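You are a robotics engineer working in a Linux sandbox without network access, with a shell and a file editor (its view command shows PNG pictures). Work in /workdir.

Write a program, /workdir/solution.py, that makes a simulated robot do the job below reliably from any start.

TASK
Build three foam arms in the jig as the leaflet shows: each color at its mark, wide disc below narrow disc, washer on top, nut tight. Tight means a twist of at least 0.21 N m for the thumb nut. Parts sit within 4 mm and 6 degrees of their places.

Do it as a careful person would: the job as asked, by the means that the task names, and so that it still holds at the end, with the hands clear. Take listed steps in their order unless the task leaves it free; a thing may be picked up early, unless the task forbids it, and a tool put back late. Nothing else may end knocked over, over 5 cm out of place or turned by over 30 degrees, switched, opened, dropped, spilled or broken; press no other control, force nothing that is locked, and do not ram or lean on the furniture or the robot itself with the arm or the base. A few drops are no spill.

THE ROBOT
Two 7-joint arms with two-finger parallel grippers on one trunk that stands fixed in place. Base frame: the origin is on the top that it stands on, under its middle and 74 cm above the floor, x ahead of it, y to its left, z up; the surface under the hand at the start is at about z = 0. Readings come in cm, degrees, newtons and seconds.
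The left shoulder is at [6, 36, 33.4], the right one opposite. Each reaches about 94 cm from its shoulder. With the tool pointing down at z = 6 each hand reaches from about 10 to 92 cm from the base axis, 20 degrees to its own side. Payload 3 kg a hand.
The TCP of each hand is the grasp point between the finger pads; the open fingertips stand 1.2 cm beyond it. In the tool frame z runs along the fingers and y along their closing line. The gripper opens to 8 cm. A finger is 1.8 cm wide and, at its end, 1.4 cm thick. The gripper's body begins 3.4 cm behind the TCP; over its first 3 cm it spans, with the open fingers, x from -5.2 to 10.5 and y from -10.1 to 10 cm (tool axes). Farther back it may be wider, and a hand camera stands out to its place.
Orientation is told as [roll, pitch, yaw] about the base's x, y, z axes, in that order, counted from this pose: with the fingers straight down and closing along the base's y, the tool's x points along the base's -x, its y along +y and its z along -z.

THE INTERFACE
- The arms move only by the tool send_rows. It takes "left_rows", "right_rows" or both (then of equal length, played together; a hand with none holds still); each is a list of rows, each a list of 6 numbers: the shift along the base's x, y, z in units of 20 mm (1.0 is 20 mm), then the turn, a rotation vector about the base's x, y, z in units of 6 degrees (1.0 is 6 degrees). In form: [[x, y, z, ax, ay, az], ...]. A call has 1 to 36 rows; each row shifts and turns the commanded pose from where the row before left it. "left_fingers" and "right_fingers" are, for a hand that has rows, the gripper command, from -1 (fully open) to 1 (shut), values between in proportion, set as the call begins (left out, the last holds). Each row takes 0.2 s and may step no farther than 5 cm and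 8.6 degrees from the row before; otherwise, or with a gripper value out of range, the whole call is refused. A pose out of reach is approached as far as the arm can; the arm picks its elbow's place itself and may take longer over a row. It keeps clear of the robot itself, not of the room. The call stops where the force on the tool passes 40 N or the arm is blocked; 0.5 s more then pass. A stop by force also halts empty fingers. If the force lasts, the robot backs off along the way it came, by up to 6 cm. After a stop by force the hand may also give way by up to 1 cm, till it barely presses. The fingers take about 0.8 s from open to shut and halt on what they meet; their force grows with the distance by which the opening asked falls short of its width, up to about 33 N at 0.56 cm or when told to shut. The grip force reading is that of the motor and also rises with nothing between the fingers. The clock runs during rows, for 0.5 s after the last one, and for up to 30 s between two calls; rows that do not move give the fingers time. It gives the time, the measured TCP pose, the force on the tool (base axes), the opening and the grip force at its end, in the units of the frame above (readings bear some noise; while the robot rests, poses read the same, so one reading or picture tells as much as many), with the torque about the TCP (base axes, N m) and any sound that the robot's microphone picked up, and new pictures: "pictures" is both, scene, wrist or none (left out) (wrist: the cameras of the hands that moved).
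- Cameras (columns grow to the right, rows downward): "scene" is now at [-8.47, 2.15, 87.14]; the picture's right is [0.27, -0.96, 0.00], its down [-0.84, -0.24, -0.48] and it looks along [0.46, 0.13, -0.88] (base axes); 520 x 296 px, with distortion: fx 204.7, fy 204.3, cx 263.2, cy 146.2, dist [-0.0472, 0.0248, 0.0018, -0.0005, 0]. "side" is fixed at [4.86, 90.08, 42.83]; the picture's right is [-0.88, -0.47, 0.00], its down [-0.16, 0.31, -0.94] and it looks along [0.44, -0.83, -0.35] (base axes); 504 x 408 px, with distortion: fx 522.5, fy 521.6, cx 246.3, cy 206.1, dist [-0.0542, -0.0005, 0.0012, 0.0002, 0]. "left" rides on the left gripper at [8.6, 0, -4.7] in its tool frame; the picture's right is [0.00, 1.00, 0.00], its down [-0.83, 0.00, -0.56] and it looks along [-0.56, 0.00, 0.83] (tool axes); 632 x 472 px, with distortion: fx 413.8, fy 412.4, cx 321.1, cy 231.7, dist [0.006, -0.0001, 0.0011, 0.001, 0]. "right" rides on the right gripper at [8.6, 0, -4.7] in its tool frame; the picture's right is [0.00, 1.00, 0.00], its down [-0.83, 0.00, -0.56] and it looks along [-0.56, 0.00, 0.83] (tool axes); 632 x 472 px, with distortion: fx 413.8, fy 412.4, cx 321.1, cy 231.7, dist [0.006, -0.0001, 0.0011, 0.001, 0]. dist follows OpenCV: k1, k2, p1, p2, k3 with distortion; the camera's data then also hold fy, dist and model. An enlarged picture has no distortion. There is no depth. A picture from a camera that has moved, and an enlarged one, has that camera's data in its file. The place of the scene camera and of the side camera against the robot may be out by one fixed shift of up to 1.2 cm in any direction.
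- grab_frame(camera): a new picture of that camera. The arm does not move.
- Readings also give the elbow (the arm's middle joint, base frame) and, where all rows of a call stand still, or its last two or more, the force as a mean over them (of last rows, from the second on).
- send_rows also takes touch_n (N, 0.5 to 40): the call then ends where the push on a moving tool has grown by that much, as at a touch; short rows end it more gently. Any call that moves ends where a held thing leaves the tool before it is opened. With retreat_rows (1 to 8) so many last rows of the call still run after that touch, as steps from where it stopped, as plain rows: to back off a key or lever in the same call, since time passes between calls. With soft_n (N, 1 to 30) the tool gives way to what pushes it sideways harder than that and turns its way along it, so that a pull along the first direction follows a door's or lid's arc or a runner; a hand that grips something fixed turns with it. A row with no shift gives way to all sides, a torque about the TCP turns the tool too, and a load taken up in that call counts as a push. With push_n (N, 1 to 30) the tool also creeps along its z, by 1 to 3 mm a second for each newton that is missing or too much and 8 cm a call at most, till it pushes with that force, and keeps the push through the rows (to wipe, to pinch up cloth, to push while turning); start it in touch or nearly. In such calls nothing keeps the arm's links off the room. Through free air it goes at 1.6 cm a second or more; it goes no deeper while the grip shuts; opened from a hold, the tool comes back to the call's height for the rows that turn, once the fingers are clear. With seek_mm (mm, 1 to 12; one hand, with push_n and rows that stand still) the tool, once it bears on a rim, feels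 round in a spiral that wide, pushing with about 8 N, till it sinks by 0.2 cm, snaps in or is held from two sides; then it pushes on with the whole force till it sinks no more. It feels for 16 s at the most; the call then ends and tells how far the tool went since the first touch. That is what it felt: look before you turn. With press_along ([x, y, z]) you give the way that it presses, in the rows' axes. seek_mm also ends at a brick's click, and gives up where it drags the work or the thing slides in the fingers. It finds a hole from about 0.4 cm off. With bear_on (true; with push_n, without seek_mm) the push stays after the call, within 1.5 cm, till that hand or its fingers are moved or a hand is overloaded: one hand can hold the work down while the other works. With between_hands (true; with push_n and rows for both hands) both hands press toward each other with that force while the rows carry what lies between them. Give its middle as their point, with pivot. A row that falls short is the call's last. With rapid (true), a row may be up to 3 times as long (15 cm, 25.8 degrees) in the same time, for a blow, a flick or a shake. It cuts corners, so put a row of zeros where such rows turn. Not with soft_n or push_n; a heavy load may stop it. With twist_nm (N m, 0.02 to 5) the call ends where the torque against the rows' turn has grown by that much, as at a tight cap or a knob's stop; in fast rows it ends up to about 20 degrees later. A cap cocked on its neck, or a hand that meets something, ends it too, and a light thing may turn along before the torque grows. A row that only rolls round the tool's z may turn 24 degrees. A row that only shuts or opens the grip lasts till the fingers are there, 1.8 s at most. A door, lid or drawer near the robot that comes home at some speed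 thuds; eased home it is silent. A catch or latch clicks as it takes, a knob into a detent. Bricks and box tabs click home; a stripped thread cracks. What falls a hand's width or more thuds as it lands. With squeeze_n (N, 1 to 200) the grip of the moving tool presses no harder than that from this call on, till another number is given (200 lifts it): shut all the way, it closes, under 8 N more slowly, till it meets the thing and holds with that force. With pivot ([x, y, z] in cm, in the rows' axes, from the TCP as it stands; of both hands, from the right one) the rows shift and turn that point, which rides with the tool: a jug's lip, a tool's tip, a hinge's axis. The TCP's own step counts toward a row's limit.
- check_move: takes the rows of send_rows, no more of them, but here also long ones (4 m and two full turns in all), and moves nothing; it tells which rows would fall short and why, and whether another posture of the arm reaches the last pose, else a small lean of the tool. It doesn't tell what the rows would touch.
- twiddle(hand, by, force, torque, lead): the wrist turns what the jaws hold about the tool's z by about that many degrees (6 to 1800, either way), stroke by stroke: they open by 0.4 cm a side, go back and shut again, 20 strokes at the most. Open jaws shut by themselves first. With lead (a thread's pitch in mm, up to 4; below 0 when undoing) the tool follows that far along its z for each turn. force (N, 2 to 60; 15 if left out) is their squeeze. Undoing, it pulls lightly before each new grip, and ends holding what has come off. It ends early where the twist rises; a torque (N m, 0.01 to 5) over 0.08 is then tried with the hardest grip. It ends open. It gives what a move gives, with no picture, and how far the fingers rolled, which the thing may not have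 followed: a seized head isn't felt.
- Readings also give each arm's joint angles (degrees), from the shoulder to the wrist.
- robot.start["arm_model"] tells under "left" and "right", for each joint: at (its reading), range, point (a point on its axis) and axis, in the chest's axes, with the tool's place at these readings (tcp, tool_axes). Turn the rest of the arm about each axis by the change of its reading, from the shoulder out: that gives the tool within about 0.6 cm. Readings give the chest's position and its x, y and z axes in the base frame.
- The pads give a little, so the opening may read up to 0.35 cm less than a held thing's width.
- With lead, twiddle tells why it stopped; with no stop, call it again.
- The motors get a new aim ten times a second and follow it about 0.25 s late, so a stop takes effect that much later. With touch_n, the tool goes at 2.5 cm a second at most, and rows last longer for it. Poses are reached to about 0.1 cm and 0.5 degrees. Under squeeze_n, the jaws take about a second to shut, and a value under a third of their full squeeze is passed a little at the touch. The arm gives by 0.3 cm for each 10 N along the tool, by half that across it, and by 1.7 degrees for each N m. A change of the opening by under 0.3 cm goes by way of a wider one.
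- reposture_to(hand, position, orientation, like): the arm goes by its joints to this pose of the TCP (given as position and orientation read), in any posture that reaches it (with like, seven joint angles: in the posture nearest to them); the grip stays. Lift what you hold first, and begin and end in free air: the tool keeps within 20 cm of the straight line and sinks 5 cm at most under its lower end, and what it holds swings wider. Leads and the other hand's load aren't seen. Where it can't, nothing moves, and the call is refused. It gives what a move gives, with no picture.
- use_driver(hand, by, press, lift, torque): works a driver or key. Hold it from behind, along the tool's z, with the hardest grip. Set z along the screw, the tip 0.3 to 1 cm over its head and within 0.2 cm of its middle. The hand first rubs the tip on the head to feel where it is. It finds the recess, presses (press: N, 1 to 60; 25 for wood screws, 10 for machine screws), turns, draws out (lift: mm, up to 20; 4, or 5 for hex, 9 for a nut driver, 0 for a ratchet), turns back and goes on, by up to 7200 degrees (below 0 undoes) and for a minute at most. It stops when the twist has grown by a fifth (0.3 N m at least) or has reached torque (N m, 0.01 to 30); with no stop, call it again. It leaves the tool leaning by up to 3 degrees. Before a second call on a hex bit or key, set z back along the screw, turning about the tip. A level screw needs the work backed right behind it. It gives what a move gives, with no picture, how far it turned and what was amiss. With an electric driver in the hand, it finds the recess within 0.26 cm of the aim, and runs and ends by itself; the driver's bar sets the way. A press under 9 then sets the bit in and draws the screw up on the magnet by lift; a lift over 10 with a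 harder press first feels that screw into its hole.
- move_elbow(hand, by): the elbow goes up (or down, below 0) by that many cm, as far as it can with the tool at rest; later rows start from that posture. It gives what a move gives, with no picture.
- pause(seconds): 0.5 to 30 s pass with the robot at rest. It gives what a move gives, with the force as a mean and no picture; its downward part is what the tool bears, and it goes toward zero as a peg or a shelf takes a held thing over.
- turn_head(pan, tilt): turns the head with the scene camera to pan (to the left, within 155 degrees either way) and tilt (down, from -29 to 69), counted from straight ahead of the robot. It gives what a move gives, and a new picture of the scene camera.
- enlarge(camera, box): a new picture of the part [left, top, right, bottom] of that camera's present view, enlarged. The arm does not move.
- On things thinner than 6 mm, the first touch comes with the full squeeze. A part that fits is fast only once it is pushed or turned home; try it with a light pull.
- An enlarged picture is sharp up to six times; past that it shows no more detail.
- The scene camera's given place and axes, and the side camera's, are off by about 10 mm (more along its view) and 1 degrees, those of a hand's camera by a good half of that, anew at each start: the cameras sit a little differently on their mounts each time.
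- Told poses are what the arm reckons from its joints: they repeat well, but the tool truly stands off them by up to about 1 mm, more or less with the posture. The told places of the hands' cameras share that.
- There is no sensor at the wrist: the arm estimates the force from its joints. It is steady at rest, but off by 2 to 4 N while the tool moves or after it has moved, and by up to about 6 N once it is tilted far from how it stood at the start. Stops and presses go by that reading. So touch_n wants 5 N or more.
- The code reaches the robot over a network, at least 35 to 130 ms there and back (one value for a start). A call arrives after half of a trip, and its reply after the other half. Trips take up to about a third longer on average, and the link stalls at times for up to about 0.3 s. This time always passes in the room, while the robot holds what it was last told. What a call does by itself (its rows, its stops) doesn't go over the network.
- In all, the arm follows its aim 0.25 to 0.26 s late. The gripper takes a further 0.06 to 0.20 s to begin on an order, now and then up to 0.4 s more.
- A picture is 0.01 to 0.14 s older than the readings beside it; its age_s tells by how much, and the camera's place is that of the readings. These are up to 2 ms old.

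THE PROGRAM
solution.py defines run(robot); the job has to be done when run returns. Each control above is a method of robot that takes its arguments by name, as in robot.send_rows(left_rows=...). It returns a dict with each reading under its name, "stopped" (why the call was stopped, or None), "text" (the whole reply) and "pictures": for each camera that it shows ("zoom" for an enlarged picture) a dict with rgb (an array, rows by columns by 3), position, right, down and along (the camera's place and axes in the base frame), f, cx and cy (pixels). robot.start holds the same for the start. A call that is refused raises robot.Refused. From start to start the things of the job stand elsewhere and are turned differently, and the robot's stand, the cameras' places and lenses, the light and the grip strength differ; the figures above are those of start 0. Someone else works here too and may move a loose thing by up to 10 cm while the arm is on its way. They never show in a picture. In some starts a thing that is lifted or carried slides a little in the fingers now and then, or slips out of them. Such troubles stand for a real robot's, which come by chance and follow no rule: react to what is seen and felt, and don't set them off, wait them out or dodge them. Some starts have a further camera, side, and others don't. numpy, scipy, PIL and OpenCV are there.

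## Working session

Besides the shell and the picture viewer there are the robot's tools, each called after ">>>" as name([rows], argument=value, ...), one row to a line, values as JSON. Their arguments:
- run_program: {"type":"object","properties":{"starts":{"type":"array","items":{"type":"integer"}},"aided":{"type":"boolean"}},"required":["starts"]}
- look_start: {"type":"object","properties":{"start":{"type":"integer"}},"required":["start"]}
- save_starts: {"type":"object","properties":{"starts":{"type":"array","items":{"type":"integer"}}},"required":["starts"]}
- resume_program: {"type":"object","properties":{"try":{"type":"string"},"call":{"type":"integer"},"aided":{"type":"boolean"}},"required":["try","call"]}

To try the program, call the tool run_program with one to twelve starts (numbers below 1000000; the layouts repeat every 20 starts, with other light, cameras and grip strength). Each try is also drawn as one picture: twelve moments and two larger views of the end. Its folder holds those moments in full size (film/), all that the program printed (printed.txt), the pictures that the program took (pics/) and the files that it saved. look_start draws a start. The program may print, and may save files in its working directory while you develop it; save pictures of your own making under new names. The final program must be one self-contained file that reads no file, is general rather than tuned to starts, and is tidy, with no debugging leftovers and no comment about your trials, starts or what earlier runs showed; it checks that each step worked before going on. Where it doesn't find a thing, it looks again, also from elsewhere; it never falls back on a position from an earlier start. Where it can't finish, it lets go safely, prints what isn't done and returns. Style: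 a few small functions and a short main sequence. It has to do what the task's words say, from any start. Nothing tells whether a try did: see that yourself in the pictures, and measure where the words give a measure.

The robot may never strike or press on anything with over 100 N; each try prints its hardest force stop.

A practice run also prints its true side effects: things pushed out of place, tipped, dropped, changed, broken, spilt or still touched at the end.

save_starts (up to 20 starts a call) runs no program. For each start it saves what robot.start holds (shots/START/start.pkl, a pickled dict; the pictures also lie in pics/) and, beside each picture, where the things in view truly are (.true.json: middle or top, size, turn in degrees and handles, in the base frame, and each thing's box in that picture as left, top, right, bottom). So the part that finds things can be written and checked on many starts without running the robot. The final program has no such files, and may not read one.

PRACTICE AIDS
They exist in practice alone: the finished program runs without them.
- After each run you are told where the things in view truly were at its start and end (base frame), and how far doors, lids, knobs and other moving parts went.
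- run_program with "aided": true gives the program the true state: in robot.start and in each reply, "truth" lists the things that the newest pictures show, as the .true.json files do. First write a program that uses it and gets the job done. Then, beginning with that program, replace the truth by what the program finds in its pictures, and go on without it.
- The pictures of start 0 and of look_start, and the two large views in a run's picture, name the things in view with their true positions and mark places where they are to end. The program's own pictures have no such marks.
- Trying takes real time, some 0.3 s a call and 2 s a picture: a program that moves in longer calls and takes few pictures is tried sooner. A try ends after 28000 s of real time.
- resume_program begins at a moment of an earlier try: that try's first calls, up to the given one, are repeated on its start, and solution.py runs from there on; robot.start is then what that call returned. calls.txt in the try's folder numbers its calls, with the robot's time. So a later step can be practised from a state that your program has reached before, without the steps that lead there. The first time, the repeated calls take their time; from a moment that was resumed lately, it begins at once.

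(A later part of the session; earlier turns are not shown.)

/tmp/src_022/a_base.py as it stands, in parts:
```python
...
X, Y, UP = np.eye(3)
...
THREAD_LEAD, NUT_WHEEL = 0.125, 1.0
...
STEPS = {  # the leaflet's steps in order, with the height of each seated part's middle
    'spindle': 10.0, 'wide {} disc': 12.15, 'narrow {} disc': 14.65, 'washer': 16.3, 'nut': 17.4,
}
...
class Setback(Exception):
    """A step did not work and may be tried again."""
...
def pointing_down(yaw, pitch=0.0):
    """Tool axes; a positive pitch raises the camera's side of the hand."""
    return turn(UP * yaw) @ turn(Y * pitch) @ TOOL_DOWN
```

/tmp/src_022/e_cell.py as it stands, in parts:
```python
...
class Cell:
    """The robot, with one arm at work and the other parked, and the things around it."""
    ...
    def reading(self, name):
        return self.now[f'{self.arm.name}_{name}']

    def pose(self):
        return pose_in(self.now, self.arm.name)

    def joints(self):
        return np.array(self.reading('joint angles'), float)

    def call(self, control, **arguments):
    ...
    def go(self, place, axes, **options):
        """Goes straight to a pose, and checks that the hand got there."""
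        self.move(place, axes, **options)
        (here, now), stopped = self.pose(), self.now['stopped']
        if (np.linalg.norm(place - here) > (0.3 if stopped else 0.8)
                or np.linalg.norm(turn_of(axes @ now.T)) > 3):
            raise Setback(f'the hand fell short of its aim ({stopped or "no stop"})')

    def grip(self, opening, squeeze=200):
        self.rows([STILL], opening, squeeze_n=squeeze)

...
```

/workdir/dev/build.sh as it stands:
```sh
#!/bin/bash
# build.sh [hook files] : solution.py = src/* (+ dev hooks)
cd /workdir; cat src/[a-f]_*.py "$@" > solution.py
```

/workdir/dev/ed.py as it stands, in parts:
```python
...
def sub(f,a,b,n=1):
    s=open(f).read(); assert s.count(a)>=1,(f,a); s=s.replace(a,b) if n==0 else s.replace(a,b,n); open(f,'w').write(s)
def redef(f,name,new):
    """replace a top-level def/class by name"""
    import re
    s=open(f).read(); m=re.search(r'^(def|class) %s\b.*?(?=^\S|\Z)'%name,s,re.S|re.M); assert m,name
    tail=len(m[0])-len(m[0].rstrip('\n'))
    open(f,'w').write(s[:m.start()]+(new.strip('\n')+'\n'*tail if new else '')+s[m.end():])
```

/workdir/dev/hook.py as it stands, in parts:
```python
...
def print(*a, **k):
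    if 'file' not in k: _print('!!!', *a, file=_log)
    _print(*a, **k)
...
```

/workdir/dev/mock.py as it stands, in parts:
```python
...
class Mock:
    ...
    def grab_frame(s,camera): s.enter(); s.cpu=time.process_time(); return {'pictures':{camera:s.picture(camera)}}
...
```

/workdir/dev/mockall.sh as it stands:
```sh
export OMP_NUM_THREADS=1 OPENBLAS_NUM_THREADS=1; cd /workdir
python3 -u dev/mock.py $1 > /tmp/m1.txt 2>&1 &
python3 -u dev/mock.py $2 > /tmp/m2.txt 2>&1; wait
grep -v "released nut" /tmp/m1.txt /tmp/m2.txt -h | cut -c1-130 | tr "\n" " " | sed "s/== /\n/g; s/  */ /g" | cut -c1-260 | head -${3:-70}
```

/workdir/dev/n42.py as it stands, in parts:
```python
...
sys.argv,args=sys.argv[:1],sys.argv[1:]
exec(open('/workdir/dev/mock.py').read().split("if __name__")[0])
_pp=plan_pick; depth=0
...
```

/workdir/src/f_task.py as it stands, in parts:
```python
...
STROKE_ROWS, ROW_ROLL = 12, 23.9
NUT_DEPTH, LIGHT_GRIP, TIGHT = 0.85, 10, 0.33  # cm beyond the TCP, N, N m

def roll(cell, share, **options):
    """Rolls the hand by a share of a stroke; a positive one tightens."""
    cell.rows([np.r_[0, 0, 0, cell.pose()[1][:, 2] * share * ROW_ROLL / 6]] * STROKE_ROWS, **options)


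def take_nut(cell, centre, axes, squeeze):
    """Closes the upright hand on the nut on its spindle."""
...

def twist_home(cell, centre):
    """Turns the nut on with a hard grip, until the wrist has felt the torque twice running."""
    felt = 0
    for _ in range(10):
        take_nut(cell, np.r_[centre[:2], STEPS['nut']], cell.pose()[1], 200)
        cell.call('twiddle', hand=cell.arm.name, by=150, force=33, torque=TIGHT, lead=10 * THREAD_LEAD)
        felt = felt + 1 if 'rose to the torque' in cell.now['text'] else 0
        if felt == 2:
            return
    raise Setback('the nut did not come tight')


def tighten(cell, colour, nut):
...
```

```bash
cd /workdir && python3 - <<'E'
import sys; sys.path.insert(0,'/workdir/dev')
from ed import *
sub(F,"NUT_DEPTH, LIGHT_GRIP, TIGHT = 0.85, 10, 0.33  # cm beyond the TCP, N, N m",
"NUT_DEPTH, LIGHT_GRIP, LAST_TURN = 0.85, 10, 9  # cm beyond the TCP, N, degrees")
redef(F,'twist_home','''
def twist_home(cell, centre):
    """Turns the nut on with a hard grip until the wrist feels it tight, and then a little farther."""
    seat = np.r_[centre[:2], STEPS['nut']]
    for torque in np.linspace(0.29, 0.24, 10):  # ever less, since a weak grip slips first
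        take_nut(cell, seat, cell.pose()[1], 200)
        cell.call('twiddle', hand=cell.arm.name, by=150, force=33, torque=torque, lead=10 * THREAD_LEAD)
        if 'rose to the torque' in cell.now['text']:
            take_nut(cell, seat, cell.pose()[1], 200)
            return roll(cell, LAST_TURN / (STROKE_ROWS * ROW_ROLL))
    raise Setback('the nut did not come tight')
''')
E
cat src/a_base.py src/e_cell.py; cat dev/hook.py
```

```text
"""Builds three foam arms in the jig: spindles, wide discs, narrow discs, washers, nuts.

Lengths are in cm and angles in degrees. A pose is a position and a matrix of axes.
"""
import contextlib
import copy
import itertools
from dataclasses import dataclass

import cv2
import numpy as np
from scipy.ndimage import gaussian_filter1d, maximum_filter
from scipy.sparse.csgraph import dijkstra
from scipy.spatial.transform import Rotation

X, Y, UP = np.eye(3)
TOOL_DOWN = np.diag([-1.0, 1.0, -1.0])

# The kit. Heights count from the table; a spindle's stations count from its middle.
BOARD_TOP, PLATE_TOP, SOCKET_TOP, TIP_TOP = 1.2, 2.0, 4.4, 18.0
FLOORS = (  # the jig's plate, the board and the table: top, half depth, half width
    (PLATE_TOP, 4.5, 13.5), (BOARD_TOP, 17, 35), (0, 500, 500))
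SOCKET_PITCH, LABEL_X, LEAFLET_LEAN = 9.0, -3.92, 31.0
FOOT, SLEEVE = (0.57, -8.0, -5.2), (1.09, -5.2, 0.5)  # radius, from, to
COLLAR, THREAD = (1.59, 0.5, 0.9), (0.37, 0.9, 7.7)
THREAD_LEAD, NUT_WHEEL = 0.125, 1.0
ROUND = {  # kind: radius, height
    'wide green disc': (2.9, 2.5), 'narrow green disc': (2.4, 2.5),
    'wide blue disc': (2.6, 2.5), 'narrow blue disc': (2.1, 2.5),
    'wide pink disc': (2.3, 2.5), 'narrow pink disc': (1.8, 2.5),
    'washer': (1.6, 0.8), 'nut': (1.41, 1.4),
}
STEPS = {  # the leaflet's steps in order, with the height of each seated part's middle
    'spindle': 10.0, 'wide {} disc': 12.15, 'narrow {} disc': 14.65, 'washer': 16.3, 'nut': 17.4,
}
COLOURS = ('green', 'blue', 'pink')
CHROMA = {'green': (-0.72, -0.59), 'blue': (-0.72, 0.34), 'pink': (0.66, 0.24), 'grey': (0.0, 0.0)}


class Setback(Exception):
    """A step did not work and may be tried again."""


# ---------------------------------------------------------------- geometry

def unit(v):
    return v / np.maximum(np.linalg.norm(v, axis=-1, keepdims=True), 1e-9)


def turn(vector):
    """The matrix of a rotation vector."""
    return Rotation.from_rotvec(vector, degrees=True).as_matrix()


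def turn_of(matrix):
    """The rotation vector of a matrix."""
    return Rotation.from_matrix(matrix).as_rotvec(degrees=True)


def angle(a, b):
    return np.degrees(np.arccos(np.clip(unit(a) @ unit(b), -1, 1)))


def swing(a, b):
    """The least rotation that takes direction a to direction b."""
    return turn(unit(np.cross(a, b)) * angle(a, b))


def pointing_down(yaw, pitch=0.0):
    """Tool axes; a positive pitch raises the camera's side of the hand."""
    return turn(UP * yaw) @ turn(Y * pitch) @ TOOL_DOWN


# ---------------------------------------------------------------- the robot and what it knows

STILL = [0.0] * 6
HOVER = 24.0


class Cell:
    """The robot, with one arm at work and the other parked, and the things around it."""

    def __init__(self, robot):
        self.robot, self.now = robot, robot.start
        self.arms = [Arm(robot.start, name) for name in ('right', 'left')]
        self.jig = Frame(np.array([36.0, 15, 0]), 0.0)  # until seen: the walls as near as may be
        self.leaflet, self.slots, self.marks = None, [], {}
        self.outlook = None  # the whole view of the parked left hand
        self.loose, self.stacks, self.held = [], {colour: [] for colour in COLOURS}, None
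        self.tried = []  # the routes of all grasps so far
        self.begun = None  # the colour and step for which a part was last picked up
        self.random = np.random.default_rng(0)

    def reading(self, name):
        return self.now[f'{self.arm.name}_{name}']

    def pose(self):
        return pose_in(self.now, self.arm.name)

    def joints(self):
        return np.array(self.reading('joint angles'), float)

    def call(self, control, **arguments):
        try:
            self.now = getattr(self.robot, control)(**arguments)
        except self.robot.Refused as refusal:
            raise Setback(f'{control} was refused: {refusal}') from None
        if self.held and self.reading('grip_width') < width_of(self.held.kind) - 0.8:
            kind, self.held = self.held.kind, None
            raise Setback(f'the {kind} slipped out of the fingers')

    def rows(self, rows, opening=None, **options):
        if opening is not None:
            options[self.arm.name + '_fingers'] = 1 - min(opening, 8) / 4
        options[self.arm.name + '_rows'] = [[float(value) for value in row] for row in rows]
        self.call('send_rows', **options)

    def move(self, place, axes, step=4.8, **options):
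        """Goes straight toward a pose."""
        here, now = self.pose()
        shift, rotation = place - here, turn_of(axes @ now.T)
        count = min(int(max(np.linalg.norm(shift) / step, np.linalg.norm(rotation) / 8)) + 1, 36)
        self.rows([np.r_[shift / 2, rotation / 6] / count] * count, **options)

    def go(self, place, axes, **options):
        """Goes straight to a pose, and checks that the hand got there."""
        self.move(place, axes, **options)
        (here, now), stopped = self.pose(), self.now['stopped']
        if (np.linalg.norm(place - here) > (0.3 if stopped else 0.8)
                or np.linalg.norm(turn_of(axes @ now.T)) > 3):
            raise Setback(f'the hand fell short of its aim ({stopped or "no stop"})')

    def grip(self, opening, squeeze=200):
        self.rows([STILL], opening, squeeze_n=squeeze)

    def look(self):
        """A picture of the hand camera, with the fingers masked unless they hold a spindle."""
        picture = self.robot.grab_frame(camera=self.arm.name)['pictures'][self.arm.name]
        return self.view_of(picture)

    def enlarge(self, view, point, radius):
        """An enlarged picture of what lies within a radius of a point in the present view."""
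        reply = self.robot.enlarge(camera=self.arm.name, box=view.area(point, radius))
        return self.view_of(reply['pictures']['zoom'])

    def look_across(self, point, radius):
        """An enlarged picture of a point over the jig, by the camera of the parked left hand."""
        reply = self.robot.enlarge(camera='left', box=self.outlook.area(point, radius))
        return View(reply['pictures']['zoom'], self.outlook.mount, self.outlook.cast)

    def view_of(self, picture):
        view, (place, axes) = View(picture, self.arm.mount, self.arm.cast), self.pose()
        finger = np.array([(x, self.reading('grip_width') / 2 + y, z) for x in (-1.2, 1.2)
                           for y, z in ((-0.2, 1.4), (1.7, 1.4), (-0.2, -3.4), (4, -3.4))])
        for side in () if self.held and self.held.kind == 'spindle' else (-1, 1):
            view.hide(place + finger * [1, side, 1] @ axes.T)
        return view

    def seated(self, colour, step):
        """The part of a step as it should sit, where the working arm reckons the jig to be."""
        jig = self.arm.jig or self.jig
        return Part(step.format(colour), jig.point(0, self.marks[colour], STEPS[step]), jig.axes)

    def obstacles(self, arm, but=None):
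        """What an arm must keep clear of, floors aside; `but` is a loose part or a stack's colour."""
        leaflets = [self.leaflet] if self.leaflet else [
            Frame(self.jig.point(17, y, 0), self.jig.yaw) for y in (-25, 5)]
        parts = [part for part in self.loose if part is not but] + [
            self.seated(colour, step) for colour in COLOURS if colour != but for step in self.stacks[colour]]
        other, = (each for each in self.arms if each is not arm)
        (links,), ((tcp,), (tool,), _, _) = other.links(other.parked[None]), other.chain(other.parked[None])
        return ([solid for leaflet in leaflets for solid in fixtures(self.jig, leaflet)]
                + [solid for slot in self.slots for solid in cradle(slot)]
                + [solid for part in parts for solid in solids_of(part)]
                + [post(each.points[0] * [1, 1, 0], 10.2, 42) for each in self.arms]
                + [post((0, 0, 0), 5, 90), post(other.points[0], 7.5, 13.5, turn(X * 90))]
                + [post(tcp - 5 * tool[:, 2], 11, 7, tool)]
                + [post(centre, radius, radius) for centre, radius in zip(links, LINKS[:, 3])])


def width_of(kind):
    return 2 * (SLEEVE[0] if kind == 'spindle' else ROUND[kind][0])


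# ---------------------------------------------------------------- choosing and making a way

@dataclass(eq=False)
class Route:
    """Tool axes and places: the arm travels to the first stop and goes on by straight moves."""
    cost: float
    axes: np.ndarray
    stops: list
    joints: np.ndarray = None
    arm: Arm = None


def hand_gaps(solids, routes, spheres):
    """For each route, the hand's least distance from the solids along it."""
    stops = np.array([route.stops for route in routes])
    stops = np.concatenate([stops] + [stops[:, 1:] + share * (stops[:, :-1] - stops[:, 1:])
                                      for share in (0.2, 0.5)], 1)
    axes = np.repeat([route.axes for route in routes], stops.shape[1], 0)
    centres = carried(spheres, stops.reshape(-1, 3), axes)
    return gaps(solids, centres, spheres[:, 3]).reshape(len(routes), -1).min(1)


def best_posture(cell, arm, routes, costs, solids, wound):
    """The cheapest of the routes that an arm can follow, with its posture at the first stop."""
    far_back = (arm.low[6] + arm.high[6]) / 2 - arm.sense * 140
    forearms = (0,) if routes[0].axes[2, 2] < -0.5 else (0, -110, 110)
    twists = list(itertools.product((0, 35, -35), forearms, [far_back] if wound else (-150, -45, 60)))
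    which = np.repeat(np.arange(len(routes)), len(twists))
    axes, costs = np.array([route.axes for route in routes])[which], costs[which]
    stops = np.array([route.stops for route in routes])[which].transpose(1, 0, 2)
    joints = arm.seeds(stops[-1], np.tile(twists, (len(routes), 1)))
    joints, _ = arm.solve(stops[-1], axes, joints, 35, ease=0.3)
    worst = np.zeros(len(which))
    for places in [*stops[:0:-1], *np.linspace(stops[1 % len(stops)], stops[0], 4)[1:]]:
        joints, reached = arm.solve(places, axes, joints, 5)
        gap = np.where(reached, gaps(solids, arm.links(joints), LINKS[:, 3]), -1)
        worst = np.maximum(worst, np.where(gap > 0, arm.strain(joints) + np.maximum(3 - gap, 0), np.inf))
    costs = costs + worst + (abs(joints - cell.joints()).max(1) / 150 if arm is cell.arm else 1.5)
    if wound:
        costs[abs(joints[:, 6] - far_back) > 9] = np.inf
    best = costs.argmin()
    route = routes[which[best]]
    return Route(costs[best], route.axes, route.stops, joints[best], arm)


def choose(cell, routes, opening, arms, but=None, wound=False):
    """The cheapest route that one of the arms can follow without touching anything, or None.

    `wound` asks for the wrist to be turned far back, ready to tighten a nut.
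    """
    routes = sorted(routes, key=lambda route: route.cost)
    best, spheres = Route(np.inf, None, None), hand_spheres(opening)
    touchable = floors(cell.jig) + [solid for step in cell.stacks.get(but, [])
                                    for solid in solids_of(cell.seated(but, step))]
    for first in range(0, len(routes), 48):
        if routes[first].cost + 2.5 > best.cost:
            break
        batch = routes[first:first + 48]
        batch = list(itertools.compress(batch, hand_gaps(touchable, batch, spheres) > 0.1))
        for arm in arms if batch else ():
            solids = cell.obstacles(arm, but)
            gap = hand_gaps(solids, batch, spheres)
            costs = np.array([route.cost for route in batch]) + 3 * np.maximum(1.0 - gap, 0)
            clear = gap > 0.1
            if clear.any():
                found = best_posture(cell, arm, list(itertools.compress(batch, clear)), costs[clear],
                                     solids + floors(cell.jig), wound)
                best = min(best, found, key=lambda route: route.cost)
    return best if best.arm else None


def clearances(cell, solids, joints):
    """For many postures of the working arm: the tool's place, and the gap round arm, hand and load."""
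    spheres = hand_spheres(8)
    if cell.held:
        load = cell.held.surface(16)
        spheres = np.r_[spheres, np.c_[load, np.full(len(load), 0.6)]]
    places, axes = cell.arm.chain(joints)[:2]
    return places, np.minimum(gaps(solids, carried(spheres, places, axes), spheres[:, 3]),
                              gaps(solids, cell.arm.links(joints), LINKS[:, 3]))


def can_swing(cell, solids, start, goal):
    """Whether the joints may go straight between two postures."""
    places, gap = clearances(cell, solids, np.linspace(start, goal, int(abs(goal - start).max() / 5) + 5))
    stray = np.linalg.norm(places - np.linspace(places[0], places[-1], len(places)), axis=1).max()
    sag, at_ends = min(places[[0, -1], 2]) - places[:, 2].min(), min(gap[[0, -1]])
    return gap.min() > min(2.5, at_ends / 2, at_ends - 0.3) and stray < 16 and sag < 3.5


def waypoints(cell, solids, start, goal):
    """Free postures above and around the straight way between two others."""
    between = np.linspace(start, goal, 7).repeat(16, 0)
    places, axes = cell.arm.chain(between)[:2]
    places[:, 2] = np.maximum(places[:, 2], HOVER) + cell.random.uniform(3, 22, len(places))
    places[:, :2] += cell.random.normal(0, 5, (len(places), 2))
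    joints = cell.arm.solve(places, axes, between + cell.random.normal(0, 6, between.shape), 8)[0]
    return joints[clearances(cell, solids, joints)[1] > 3]


def way_to(cell, goal):
    """Postures that lead to a goal, by way of others where the straight way is not clear."""
    start, solids = cell.joints(), cell.obstacles(cell.arm) + floors(cell.jig)
    if can_swing(cell, solids, start, goal):
        return [goal]
    nodes = np.r_[[start, goal], waypoints(cell, solids, start, goal)]
    lengths, known = (abs(nodes[:, None] - nodes).max(2) + 40) ** 1.3, set()
    lengths[0, 1] = lengths[1, 0] = np.inf
    for _ in range(300):
        distance, onward = dijkstra(lengths, indices=1, return_predecessors=True)
        if np.isinf(distance[0]):
            break
        way = [0]
        while way[-1] != 1:
            way.append(onward[way[-1]])
        for a, b in set(zip(way, way[1:])) - known:
            if not can_swing(cell, solids, nodes[a], nodes[b]):
                lengths[a, b] = lengths[b, a] = np.inf
                break
            known.add((a, b))
        else:
            return nodes[way[1:]]
    raise Setback('no clear way was found')


def travel(cell, arm, goal):
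    """Takes an arm to a posture, after parking the other one."""
    if arm is not cell.arm:
        travel(cell, cell.arm, cell.arm.parked)
        cell.arm = arm
    if abs(goal - cell.joints()).max() < 1:
        return
    for joints in way_to(cell, goal):
        (place,), (axes,) = arm.chain(joints[None])[:2]
        orientation = Rotation.from_matrix(axes @ TOOL_DOWN).as_euler('xyz', degrees=True)
        try:
            cell.call('reposture_to', hand=arm.name, position=place.tolist(),
                      orientation=orientation.tolist(), like=joints.tolist())
        except Setback:
            here, axes = cell.pose()
            cell.move(here + 5 * unit(cell.jig.point(0, 0, 45) - here), axes)
            raise
        if np.linalg.norm(cell.pose()[0] - place) > 1.5:
            raise Setback(f'the arm was held up: {cell.now["stopped"]}')


def rise(cell):
    """Lifts the hand straight up, clear of the parts or as far as the arm reaches."""
    place, axes = cell.pose()
    if place[2] < HOVER - 1:
        places = np.linspace(np.r_[place[:2], HOVER], place, 8)
        reached = cell.arm.solve(places, axes[None], np.tile(cell.joints(), (8, 1)), 12)[1]
        cell.move(places[reached.argmax()], axes)


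# ================= dev hook
import pickle as _pk, time as _tm, traceback as _tb
np.set_printoptions(precision=2, suppress=True, linewidth=220)
_log = open('log.txt', 'w', buffering=1)
_G = {'n': 0, 'truth': [], 'cell': None, 'calls': 0, 'pic': 0}
def L(*a): print('%6.1f' % (_G['cell'].now['clock'] if _G['cell'] else 0), *a, file=_log)
def _kind(n): return 'spindle' if 'spindle' in n else n.replace('foam ', '').replace('thick ', '').replace('thumb ', '')
def _err(p):
    T = [t for t in _G['truth'] if _kind(t['name']) == p.kind]
    if not T: return ''
    t = min(T, key=lambda t: np.linalg.norm(p.centre - t['centre']))
    return 'ERR %s truetilt %s' % (p.centre - t['centre'], t['tilt'])
def P(p): return 'None' if p is None else '%s %s tilt %.1f sh %.2f %s' % (p.kind, p.centre, p.tilt, p.share, _err(p))
class _R:
    def __init__(s, r): s.r = r; s.start = r.start; s.Refused = r.Refused
    def __getattr__(s, name):
        def f(**k):
            _G['calls'] += 1
            try: o = getattr(s.r, name)(**k)
            except s.r.Refused as e: L('REFUSED', name, {a: np.round(b, 1) if isinstance(b, list) else b for a, b in k.items() if 'rows' not in a}); raise
            if o.get('truth'): _G['truth'] = o['truth']
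            if name not in ('grab_frame', 'enlarge'):
                c = _G['cell']; h = c.arm.name
                extra = [l for l in o['text'].split('\n') if not l.startswith(('left_', 'right_', 'clock', 'chest', 'head pan')) and 'joints allow' not in l]
                opt = {a: (round(b, 2) if isinstance(b, float) else b) for a, b in k.items() if a.split('_')[-1] not in ('rows', 'position', 'orientation', 'like', 'hand', 'along')}
                print('%6.1f    #%d' % (o['clock'], _G['calls']), name[:6], h[0], len(k.get(h + '_rows', [])), opt, o[h + '_position'], 'q', np.round(o[h + '_joint angles']).astype(int), 'F', o[h + '_contact_force'], 'Mz', o[h + '_moment'][2], 'w', o[h + '_grip_width'], *extra, file=_log)
                if 'like' in k and abs(np.array(k['like']) - o[h + '_joint angles'])[[1, 3, 5]].max() > 5: L('!! posture differs', np.round(k['like']))
            return o
        return f
_view_of = Cell.view_of
def _vo(self, picture):
    v = _view_of(self, picture); _G['pic'] += 1; v.n = _G['pic']; _G['view'] = v
    _pk.dump(dict(pic={**picture, 'rgb': cv2.imencode('.png', picture['rgb'])[1]}, mount=self.arm.mount, cast=self.arm.cast, pose=self.pose(), width=self.reading('grip_width'), hand=self.arm.name, held=self.held and vars(self.held), jig=vars(self.arm.jig or self.jig), truth=_G['truth'], call=_G['calls']), open('v%03d.pkl' % v.n, 'wb'))
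    return v
Cell.view_of = _vo
_fits = []
def _wrap(name, show):
    f = globals()[name]
    def g(*a, **k):
        t = _tm.process_time()
        try: o = f(*a, **k)
        except Setback: L(name, 'raised; last view', _G['pic']); raise
        L(name, show(o, *a), 'cpu %.1f' % (_tm.process_time() - t)); return o
    globals()[name] = g
def _rec(tag, view, *parts):
    _fits.append((tag, view.n, [p and vars(p) for p in parts])); _pk.dump(_fits, open('fits.pkl', 'wb')); return 'v%d' % view.n
_wrap('identify', lambda o, v, jig, kind, point, *a: '%s %s %s -> %s' % (_rec('identify', v, o), kind, point, P(o)))
_wrap('refit', lambda o, v, p: '%s %s moved %s' % (_rec('refit', v, o, p), P(o), o and o.centre - p.centre))
_wrap('sight_stack', lambda o, c, v, col, step: '%s %s off %s' % (_rec('stack', v, o), P(o), o.centre - c.seated(col, step).centre))
_across = Cell.look_across
def _la(self, point, radius):
    reply = self.robot.enlarge(camera='left', box=self.outlook.area(point, radius)); picture = reply['pictures']['zoom']
    v = View(picture, self.outlook.mount, self.outlook.cast); _G['pic'] += 1; v.n = _G['pic']; _G['view'] = v
    _pk.dump(dict(pic={**picture, 'rgb': cv2.imencode('.png', picture['rgb'])[1]}, mount=self.outlook.mount, cast=self.outlook.cast, pose=self.pose(), width=8, hand='watch', held=vars(self.held or Part('nut', UP, np.eye(3))), jig=vars(self.arm.jig or self.jig), truth=_G['truth'], call=_G['calls']), open('v%03d.pkl' % v.n, 'wb'))
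    return v
Cell.look_across = _la
_wrap('calibrate_outlook', lambda o, c: 'v%d %s' % (_G['pic'], c.outlook.mount - c.arms[1].mount))
_wrap('watch_spindle', lambda o, c: '%s %s intool %s %s %s' % (_rec('watch', _G['view'], c.held.out_of(*c.pose())), P(c.held.out_of(*c.pose())), c.held.centre, c.held.axis, c.held.axes[1, :2]))
_wrap('measure_held', lambda o, c: '%s %s intool %s %s' % (_rec('held', _G['view'], c.held.out_of(*c.pose())), P(c.held.out_of(*c.pose())), c.held.centre, c.held.axis))
_wrap('calibrate', lambda o, c, arm: '%s %s %.2f mount %s cast %s %s' % (arm.name, arm.jig.origin, arm.jig.yaw, arm.mount, arm.cast, c.marks))
_wrap('survey', lambda o, c: '%s %s' % (c.leaflet, sorted(p.kind for p in c.loose)))
_put_on = put_on
def put_on(cell, colour, step):
    L('=====', colour, step, 'call', _G['calls'])
    state = {k: v for k, v in vars(cell).items() if k not in ('robot', 'now', 'tried')}
    try: _pk.dump(_plain(state), open('state%04d.pkl' % _G['calls'], 'wb'))
    except Exception as e: L('no state', e)
    return _put_on(cell, colour, step)
def _plain(x):
    if isinstance(x, (Part, Frame, Arm, View)): return (type(x).__name__, _plain(vars(x)))
    if isinstance(x, dict): return {k: _plain(v) for k, v in x.items()}
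    if isinstance(x, list): return [_plain(v) for v in x]
    return x
_init = Cell.__init__
def _ci(self, robot): _init(self, robot); _G['cell'] = self
Cell.__init__ = _ci
_print = print
def print(*a, **k):
    if 'file' not in k: _print('!!!', *a, file=_log)
    _print(*a, **k)
_run = run
def run(robot):
    try: _run(_R(robot))
    except Exception: print(_tb.format_exc())
    L('END cpu %.0f calls %d' % (_tm.process_time(), _G['calls']))
```

```bash
cd /workdir && cat src/d_arm.py; ls runs/022_start74 | head -30; ls runs/022_start74 | wc -l
```

```text
# ---------------------------------------------------------------- the arms' shape and reach

PARKED = {  # the right arm waits high up, the left one at the side with its camera on the jig
    'right': (0, -30, 0, 85, 0, 125, 0), 'left': (-1, -67, -49, 131, -16, 108, -100)}
LINKS = np.array([  # spheres: joint, distance along its axis, distance along joint 6's, radius
    (2, 0, 0, 7.3), (3, -6.5, 0, 6.8), (3, 6.5, 0, 6.8), (4, -28, 0, 7), (4, -19, 0, 6.5),
    (4, -10, 6, 5.5), (4, 0, 8, 6), (4, 0, 0, 6.3), (6, -13, 0, 6.3), (6, -7, 0, 6), (6, -2.5, 0, 5.5)])
PALM = np.array(  # spheres in tool axes: x, y, z, radius
    [(x * (1.0 if abs(y) > 8 else 1.5), y, -4.9, 1.8) for x in (-1, 0, 1) for y in np.linspace(-8.4, 8.4, 11)]
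    + [(0, y, -7.6, 3.6) for y in np.linspace(-7, 7, 5)]
    + [(-3.7, y, -4.9, 1.8) for y in (-1.5, 0, 1.5)]
    + [(8.3, y, -5.7, 2.7) for y in (-1, 1)] + [(5, 0, -7, 2.6), (10, 0, -8, 3)])
FINGER = np.array([(x, y, z, r) for x in (-0.6, 0.6) for y, z, r in
                   ((0.3, 0.9, 0.3), (1.15, 0.9, 0.3), (0.75, 0.2, 0.7))]
                  + [(0, 1.1, -1, 1.15), (0, 1.6, -2.5, 1.6)])


def hand_spheres(opening):
    finger = FINGER + [0, opening / 2, 0, 0]
    return np.concatenate([PALM, finger, finger * [1, -1, 1, 1]])


def carried(spheres, places, axes):
    """The centres of spheres given in tool axes, for many tool poses."""
    return places[:, None] + spheres[:, :3] @ axes.transpose(0, 2, 1)


def rotation_vectors(matrices):
    sine = (matrices[:, [2, 0, 1], [1, 2, 0]] - matrices[:, [1, 2, 0], [2, 0, 1]]) / 2
    cosine = (np.trace(matrices, axis1=1, axis2=2) - 1) / 2
    return unit(sine) * np.arctan2(np.linalg.norm(sine, axis=1), cosine)[:, None]


def pose_in(readings, name):
    axes = Rotation.from_euler('xyz', readings[name + '_orientation'], degrees=True).as_matrix()
    return np.array(readings[name + '_position'], float), axes @ TOOL_DOWN


class Arm:
    """One arm's kinematics, and what is known of its hand camera."""

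    def __init__(self, start, name):
        model, chest = start['arm_model'][name], np.array(start['chest position'])
        self.name, self.parked = name, np.array(PARKED[name], float)
        self.rest, (self.low, self.high) = np.array(model['at']), np.array(model['range']).T
        self.points, self.hinges = np.array(model['point']) + chest, unit(np.array(model['axis']))
        self.sense = np.sign(self.hinges[0, 2])  # one arm is the mirror image of the other
        self.tcp, self.tool = np.array(model['tcp']) + chest, np.array(model['tool_axes']).T
        place, axes = pose_in(start, name)
        camera = start['pictures'][name]
        self.lens, self.sight = (camera['position'] - place) @ axes, np.array(camera['along']) @ axes
        self.mount, self.cast, self.jig = np.zeros(6), np.zeros(2), None

    def chain(self, joints):
        """For many postures: the tool's place and axes, and each joint's point and axis."""
        axes, shift = np.tile(np.eye(3), (len(joints), 1, 1)), np.zeros((len(joints), 3))
        points, hinges = [], []
        for point, hinge, bend in zip(self.points, self.hinges, np.radians(joints - self.rest).T):
            points.append(axes @ point + shift)
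            hinges.append(axes @ hinge)
            cross, bend = np.cross(np.eye(3), hinge), bend[:, None, None]
            axes = axes @ (np.eye(3) + np.sin(bend) * cross + (1 - np.cos(bend)) * (cross @ cross))
            shift = points[-1] - axes @ point
        return axes @ self.tcp + shift, axes @ self.tool, np.stack(points, 1), np.stack(hinges, 1)

    def solve(self, places, axes, joints, rounds, ease=0.0):
        """Postures for many poses, and which were reached; `ease` draws joints off their limits."""
        elbow = joints[:, 2]
        for left in range(rounds, 0, -1):
            tcp, tool, points, hinges = self.chain(joints)
            miss = np.c_[places - tcp, 20 * rotation_vectors(axes @ tool.transpose(0, 2, 1))]
            effect = np.concatenate([np.cross(hinges, tcp[:, None] - points), 20 * hinges], 2)
            wish = np.clip(joints, self.low + 25, self.high - 25) - joints
            wish[:, 2] = elbow - joints[:, 2]
            wish = np.radians(wish) * ease * (left > 6)
            rest = miss[:, :, None] - effect.transpose(0, 2, 1) @ wish[:, :, None]
            gram = effect.transpose(0, 2, 1) @ effect + 2 * np.eye(6)
            step = wish + (effect @ np.linalg.solve(gram, rest))[:, :, 0]
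            step *= 0.4 / np.maximum(abs(step).max(1, keepdims=True), 0.4)
            joints = np.clip(joints + np.degrees(step), self.low + 2, self.high - 2)
        return joints, np.linalg.norm(miss, axis=1) < 0.05

    def seeds(self, places, twists):
        """Elbow-up postures that face the places, with given twists of elbow, forearm and wrist."""
        away = places - self.points[0]
        joints = np.tile([0.0, 10, 0, 125, 0, 55, 0], (len(places), 1))
        joints[:, 2::2] = twists
        joints[:, 0] = np.degrees(np.arctan2(away[:, 1], away[:, 0])) * self.sense - twists[:, 0]
        return joints

    def links(self, joints):
        _, _, points, hinges = self.chain(joints)
        joint = LINKS[:, 0].astype(int)
        offsets = hinges[:, joint] * LINKS[:, 1:2] + hinges[:, 5:6] * LINKS[:, 2:3]
        return points[:, joint] + self.sense * offsets

    def strain(self, joints):
        """A cost for postures near a limit, reaching across or with a twisted elbow."""
        margin = np.minimum(joints - self.low, self.high - joints)
        across = np.maximum(joints[:, 0] - 30, 0)
        twist = np.where(abs(joints[:, 2]) < 75, abs(joints[:, 2]), np.inf)
        return ((np.maximum(18 - margin, 0) ** 2).sum(1) + across + twist) / 25


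# ---------------------------------------------------------------- room to move

AMPLE = 9.0


def box(frame, middle, half):
    return frame.point(*middle), frame.axes, np.array(half, float), False


def post(middle, radius, half_height, axes=np.eye(3)):
    return np.array(middle, float), axes, np.array([radius, radius, half_height]), True


def solids_of(part):
    return [post(part.centre + part.axis * (low + high) / 2, radius, (high - low) / 2, part.axes)
            for radius, low, high in part.sections()]


def floors(jig):
    return [box(jig, (-1, 0, top - 50), (half_x, half_y, 50)) for top, half_x, half_y in FLOORS]


def fixtures(jig, leaflet):
    """The sockets, the leaflet, and the walls ahead and to the right with room to spare."""
    panel = leaflet.point(0, 0, 0.5) + leaflet.axes @ LEAFLET_AXES @ [6, 0, 14.7]
    return [box(jig, (0, y, 0), (1.45, 1.45, SOCKET_TOP)) for y in SOCKETS] + [
        (panel, leaflet.axes @ LEAFLET_AXES, np.array([6.2, 21.3, 15.8]), False),
        box(leaflet, (14, 0, 0), (6, 21.3, 13)),
        box(jig, (88, 0, 0), (50, 500, 500)), box(jig, (0, -116, 0), (500, 50, 500))]


def cradle(spindle):
    """The two bars of the rack under a spindle that lies in it."""
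    frame = Frame(spindle.centre * [1, 1, 0], np.degrees(np.arctan2(spindle.axis[1], spindle.axis[0])))
    return [box(frame, (station, 0, 0), (0.9, 3.3, 4.0)) for station in (-6.7, 4.5)]


def gaps(solids, centres, radii):
    """For each set of spheres, its least distance from the solids, as far as that matters."""
    least = np.full(len(centres), AMPLE)
    low, high = centres.min((0, 1)), centres.max((0, 1))
    for middle, axes, half, is_round in solids:
        if np.linalg.norm(middle.clip(low, high) - middle) > np.linalg.norm(half) + radii.max() + AMPLE:
            continue
        x, y, z = np.moveaxis(abs((centres - middle) @ axes), -1, 0)
        over = np.array([np.hypot(x, y) - half[0], z - half[2]] if is_round
                        else [x - half[0], y - half[1], z - half[2]])
        distance = np.sqrt((np.maximum(over, 0) ** 2).sum(0)) + np.minimum(over.max(0), 0)
        least = np.minimum(least, (distance - radii).min(-1))
    return least

calls.txt
film
film.png
fits.pkl
log.txt
pics
printed.txt
solution.py
state0073.pkl
state0102.pkl
state0130.pkl
state0157.pkl
state0180.pkl
state0200.pkl
state0220.pkl
state0240.pkl
state0260.pkl
state0280.pkl
state0300.pkl
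state0320.pkl
state0340.pkl
state0435.pkl
v001.pkl
v002.pkl
v003.pkl
v004.pkl
v005.pkl
v006.pkl
v007.pkl
v008.pkl
168
```

```bash
cd /workdir && cat > dev/h_tw.py <<'E'


# ================= dev hook: twist_home test
def run(robot):
    log = open('log.txt', 'w', buffering=1)
    cell = Cell.__new__(Cell); cell.robot, cell.now, cell.held = robot, robot.start, None
    cell.arm = type('A', (), {'name': 'right'})()
    centre = np.array([35.89, 14.04, 17.4])
    def yaw():
        T = robot.grab_frame(camera='right')['truth']
        return [int(t['yaw']) for t in T if 'nut' in t['name'] and t['centre'][2] > 10][0]
    call = cell.call
    def logged(control, **k):
        call(control, **k)
        if control == 'twiddle': print('  twiddle', round(k['torque'], 3), 'rose to the torque' in cell.now['text'], 'nut', yaw(), 'q7', cell.joints()[6], file=log)
    cell.call = logged
    print('start', yaw(), file=log)
    for back in (60, 100, 30, 140):
        cell.go(centre + NUT_DEPTH * UP, pointing_down(31), opening=4.4)
        take_nut(cell, centre, cell.pose()[1], 200); roll(cell, -back / 287); cell.grip(4.4)
        cell.go(centre + NUT_DEPTH * UP, pointing_down(31), opening=4.4)
        print('loosened', yaw(), 'q7', cell.joints()[6], file=log)
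        twist_home(cell, centre); a = cell.reading('moment')[2]; y = yaw(); cell.grip(4.4)
        print('done', y, yaw(), 'Mz', a, cell.reading('moment')[2], 'q7', cell.joints()[6], file=log)
E
bash dev/build.sh dev/h_tw.py
```

```text
(no output)
```

>>> resume_program(try="022_start74", call=407, aided=true)

```text
start 74: the program ran to its end; ended at 683 s after 69 calls; force stops 0; side effects: none; picture: runs/025_start74/film.png
truly, at the start (base frame, cm): arm spindle middle [24.0, 30.0, 3.6], turned 89.0 degrees; wide green foam disc middle [24.4, -29.3, 2.5], turned 83.0 degrees; narrow green foam disc middle [45.2, -7.2, 2.5], turned -76.0 degrees; thick washer middle [42.7, 38.5, 1.6], turned -18.0 degrees; arm spindle middle [30.5, 30.0, 3.6], turned 89.0 degrees; wide blue foam disc middle [35.0, -14.5, 2.5], turned -90.0 degrees; narrow blue foam disc middle [42.1, -23.3, 2.5], turned 147.0 degrees; thick washer middle [50.2, 27.9, 1.6], turned -84.0 degrees; arm spindle middle [37.0, 30.0, 3.6], turned 89.0 degrees; wide pink foam disc middle [34.1, -29.1, 2.5], turned 26.0 degrees; narrow pink foam disc middle [23.5, -11.4, 2.5], turned -156.0 degrees; thick washer middle [43.9, 21.7, 1.6], turned -107.0 degrees; thumb nut middle [24.8, 18.5, 1.9], turned -73.0 degrees; thumb nut middle [24.0, 5.0, 1.9], turned -90.0 degrees; thumb nut middle [22.2, 0.4, 1.9], turned -35.0 degrees; foam arm leaflet middle [63.0, 5.0, 13.3], turned -90.0 degrees
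truly, at the end (base frame, cm): arm spindle middle [36.0, -4.0, 10.0], turned 90.0 degrees; wide green foam disc middle [35.9, 14.0, 12.1], turned 30.0 degrees; narrow green foam disc middle [35.9, 14.0, 14.6], turned -82.0 degrees; thick washer middle [36.0, -4.0, 16.3], turned -123.0 degrees; arm spindle middle [36.0, 14.0, 10.0], turned 87.0 degrees; wide blue foam disc middle [36.0, 5.0, 12.2], turned -90.0 degrees; narrow blue foam disc middle [35.9, 4.9, 14.7], turned 118.0 degrees; thick washer middle [35.9, 14.0, 16.3], turned -91.0 degrees; arm spindle middle [36.0, 5.0, 10.0], turned 91.0 degrees; wide pink foam disc middle [35.9, -4.0, 12.2], turned 25.0 degrees; narrow pink foam disc middle [35.9, -4.0, 14.7], turned -141.0 degrees; thick washer middle [35.9, 4.9, 16.3], turned -167.0 degrees; thumb nut middle [36.0, 14.0, 17.4], turned 110.0 degrees; thumb nut middle [24.0, 5.0, 1.9], turned -90.0 degrees; thumb nut middle [22.2, 0.4, 1.9], turned -35.0 degrees; arm jig middle [35.0, 5.0, 2.8], turned -90.0 degrees
```

```bash
cd /workdir && cat runs/025_start74/log.txt runs/025_start74/printed.txt
```

```text
start 113
loosened 164 q7 24.9
  twiddle 0.29 True nut 112 q7 21.1
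done 108 109 Mz 0.46 0.19 q7 29.7
loosened -156 q7 26.1
  twiddle 0.29 True nut 111 q7 25.9
done 109 110 Mz 0.13 -0.01 q7 34.5
loosened 134 q7 28.0
  twiddle 0.29 True nut 113 q7 51.5
done 108 110 Mz 0.41 0.2 q7 60.2
loosened -116 q7 28.2
  twiddle 0.29 True nut 112 q7 25.9
done 109 110 Mz 0.3 0.08 q7 34.6
```

```bash
cd /workdir && bash dev/build.sh && bash dev/mockall.sh "0" "17" 10; bash dev/build.sh; awk 'length>110' solution.py | wc -l; python3 -m pyflakes solution.py 2>&1 | head; grep -c "dev hook" solution.py; cp solution.py /tmp/solution_026.py; rm -rf /tmp/src_026; cp -r src /tmp/src_026
```

```text
start 0 [36. 10. 0.] 15 time 754 calls 506 cpu 36 max 5.1 
start 17 [36. 15. 0.] 15 time 794 calls 519 cpu 58 max 8.0 
0
python3.13: No module named pyflakes
0
```

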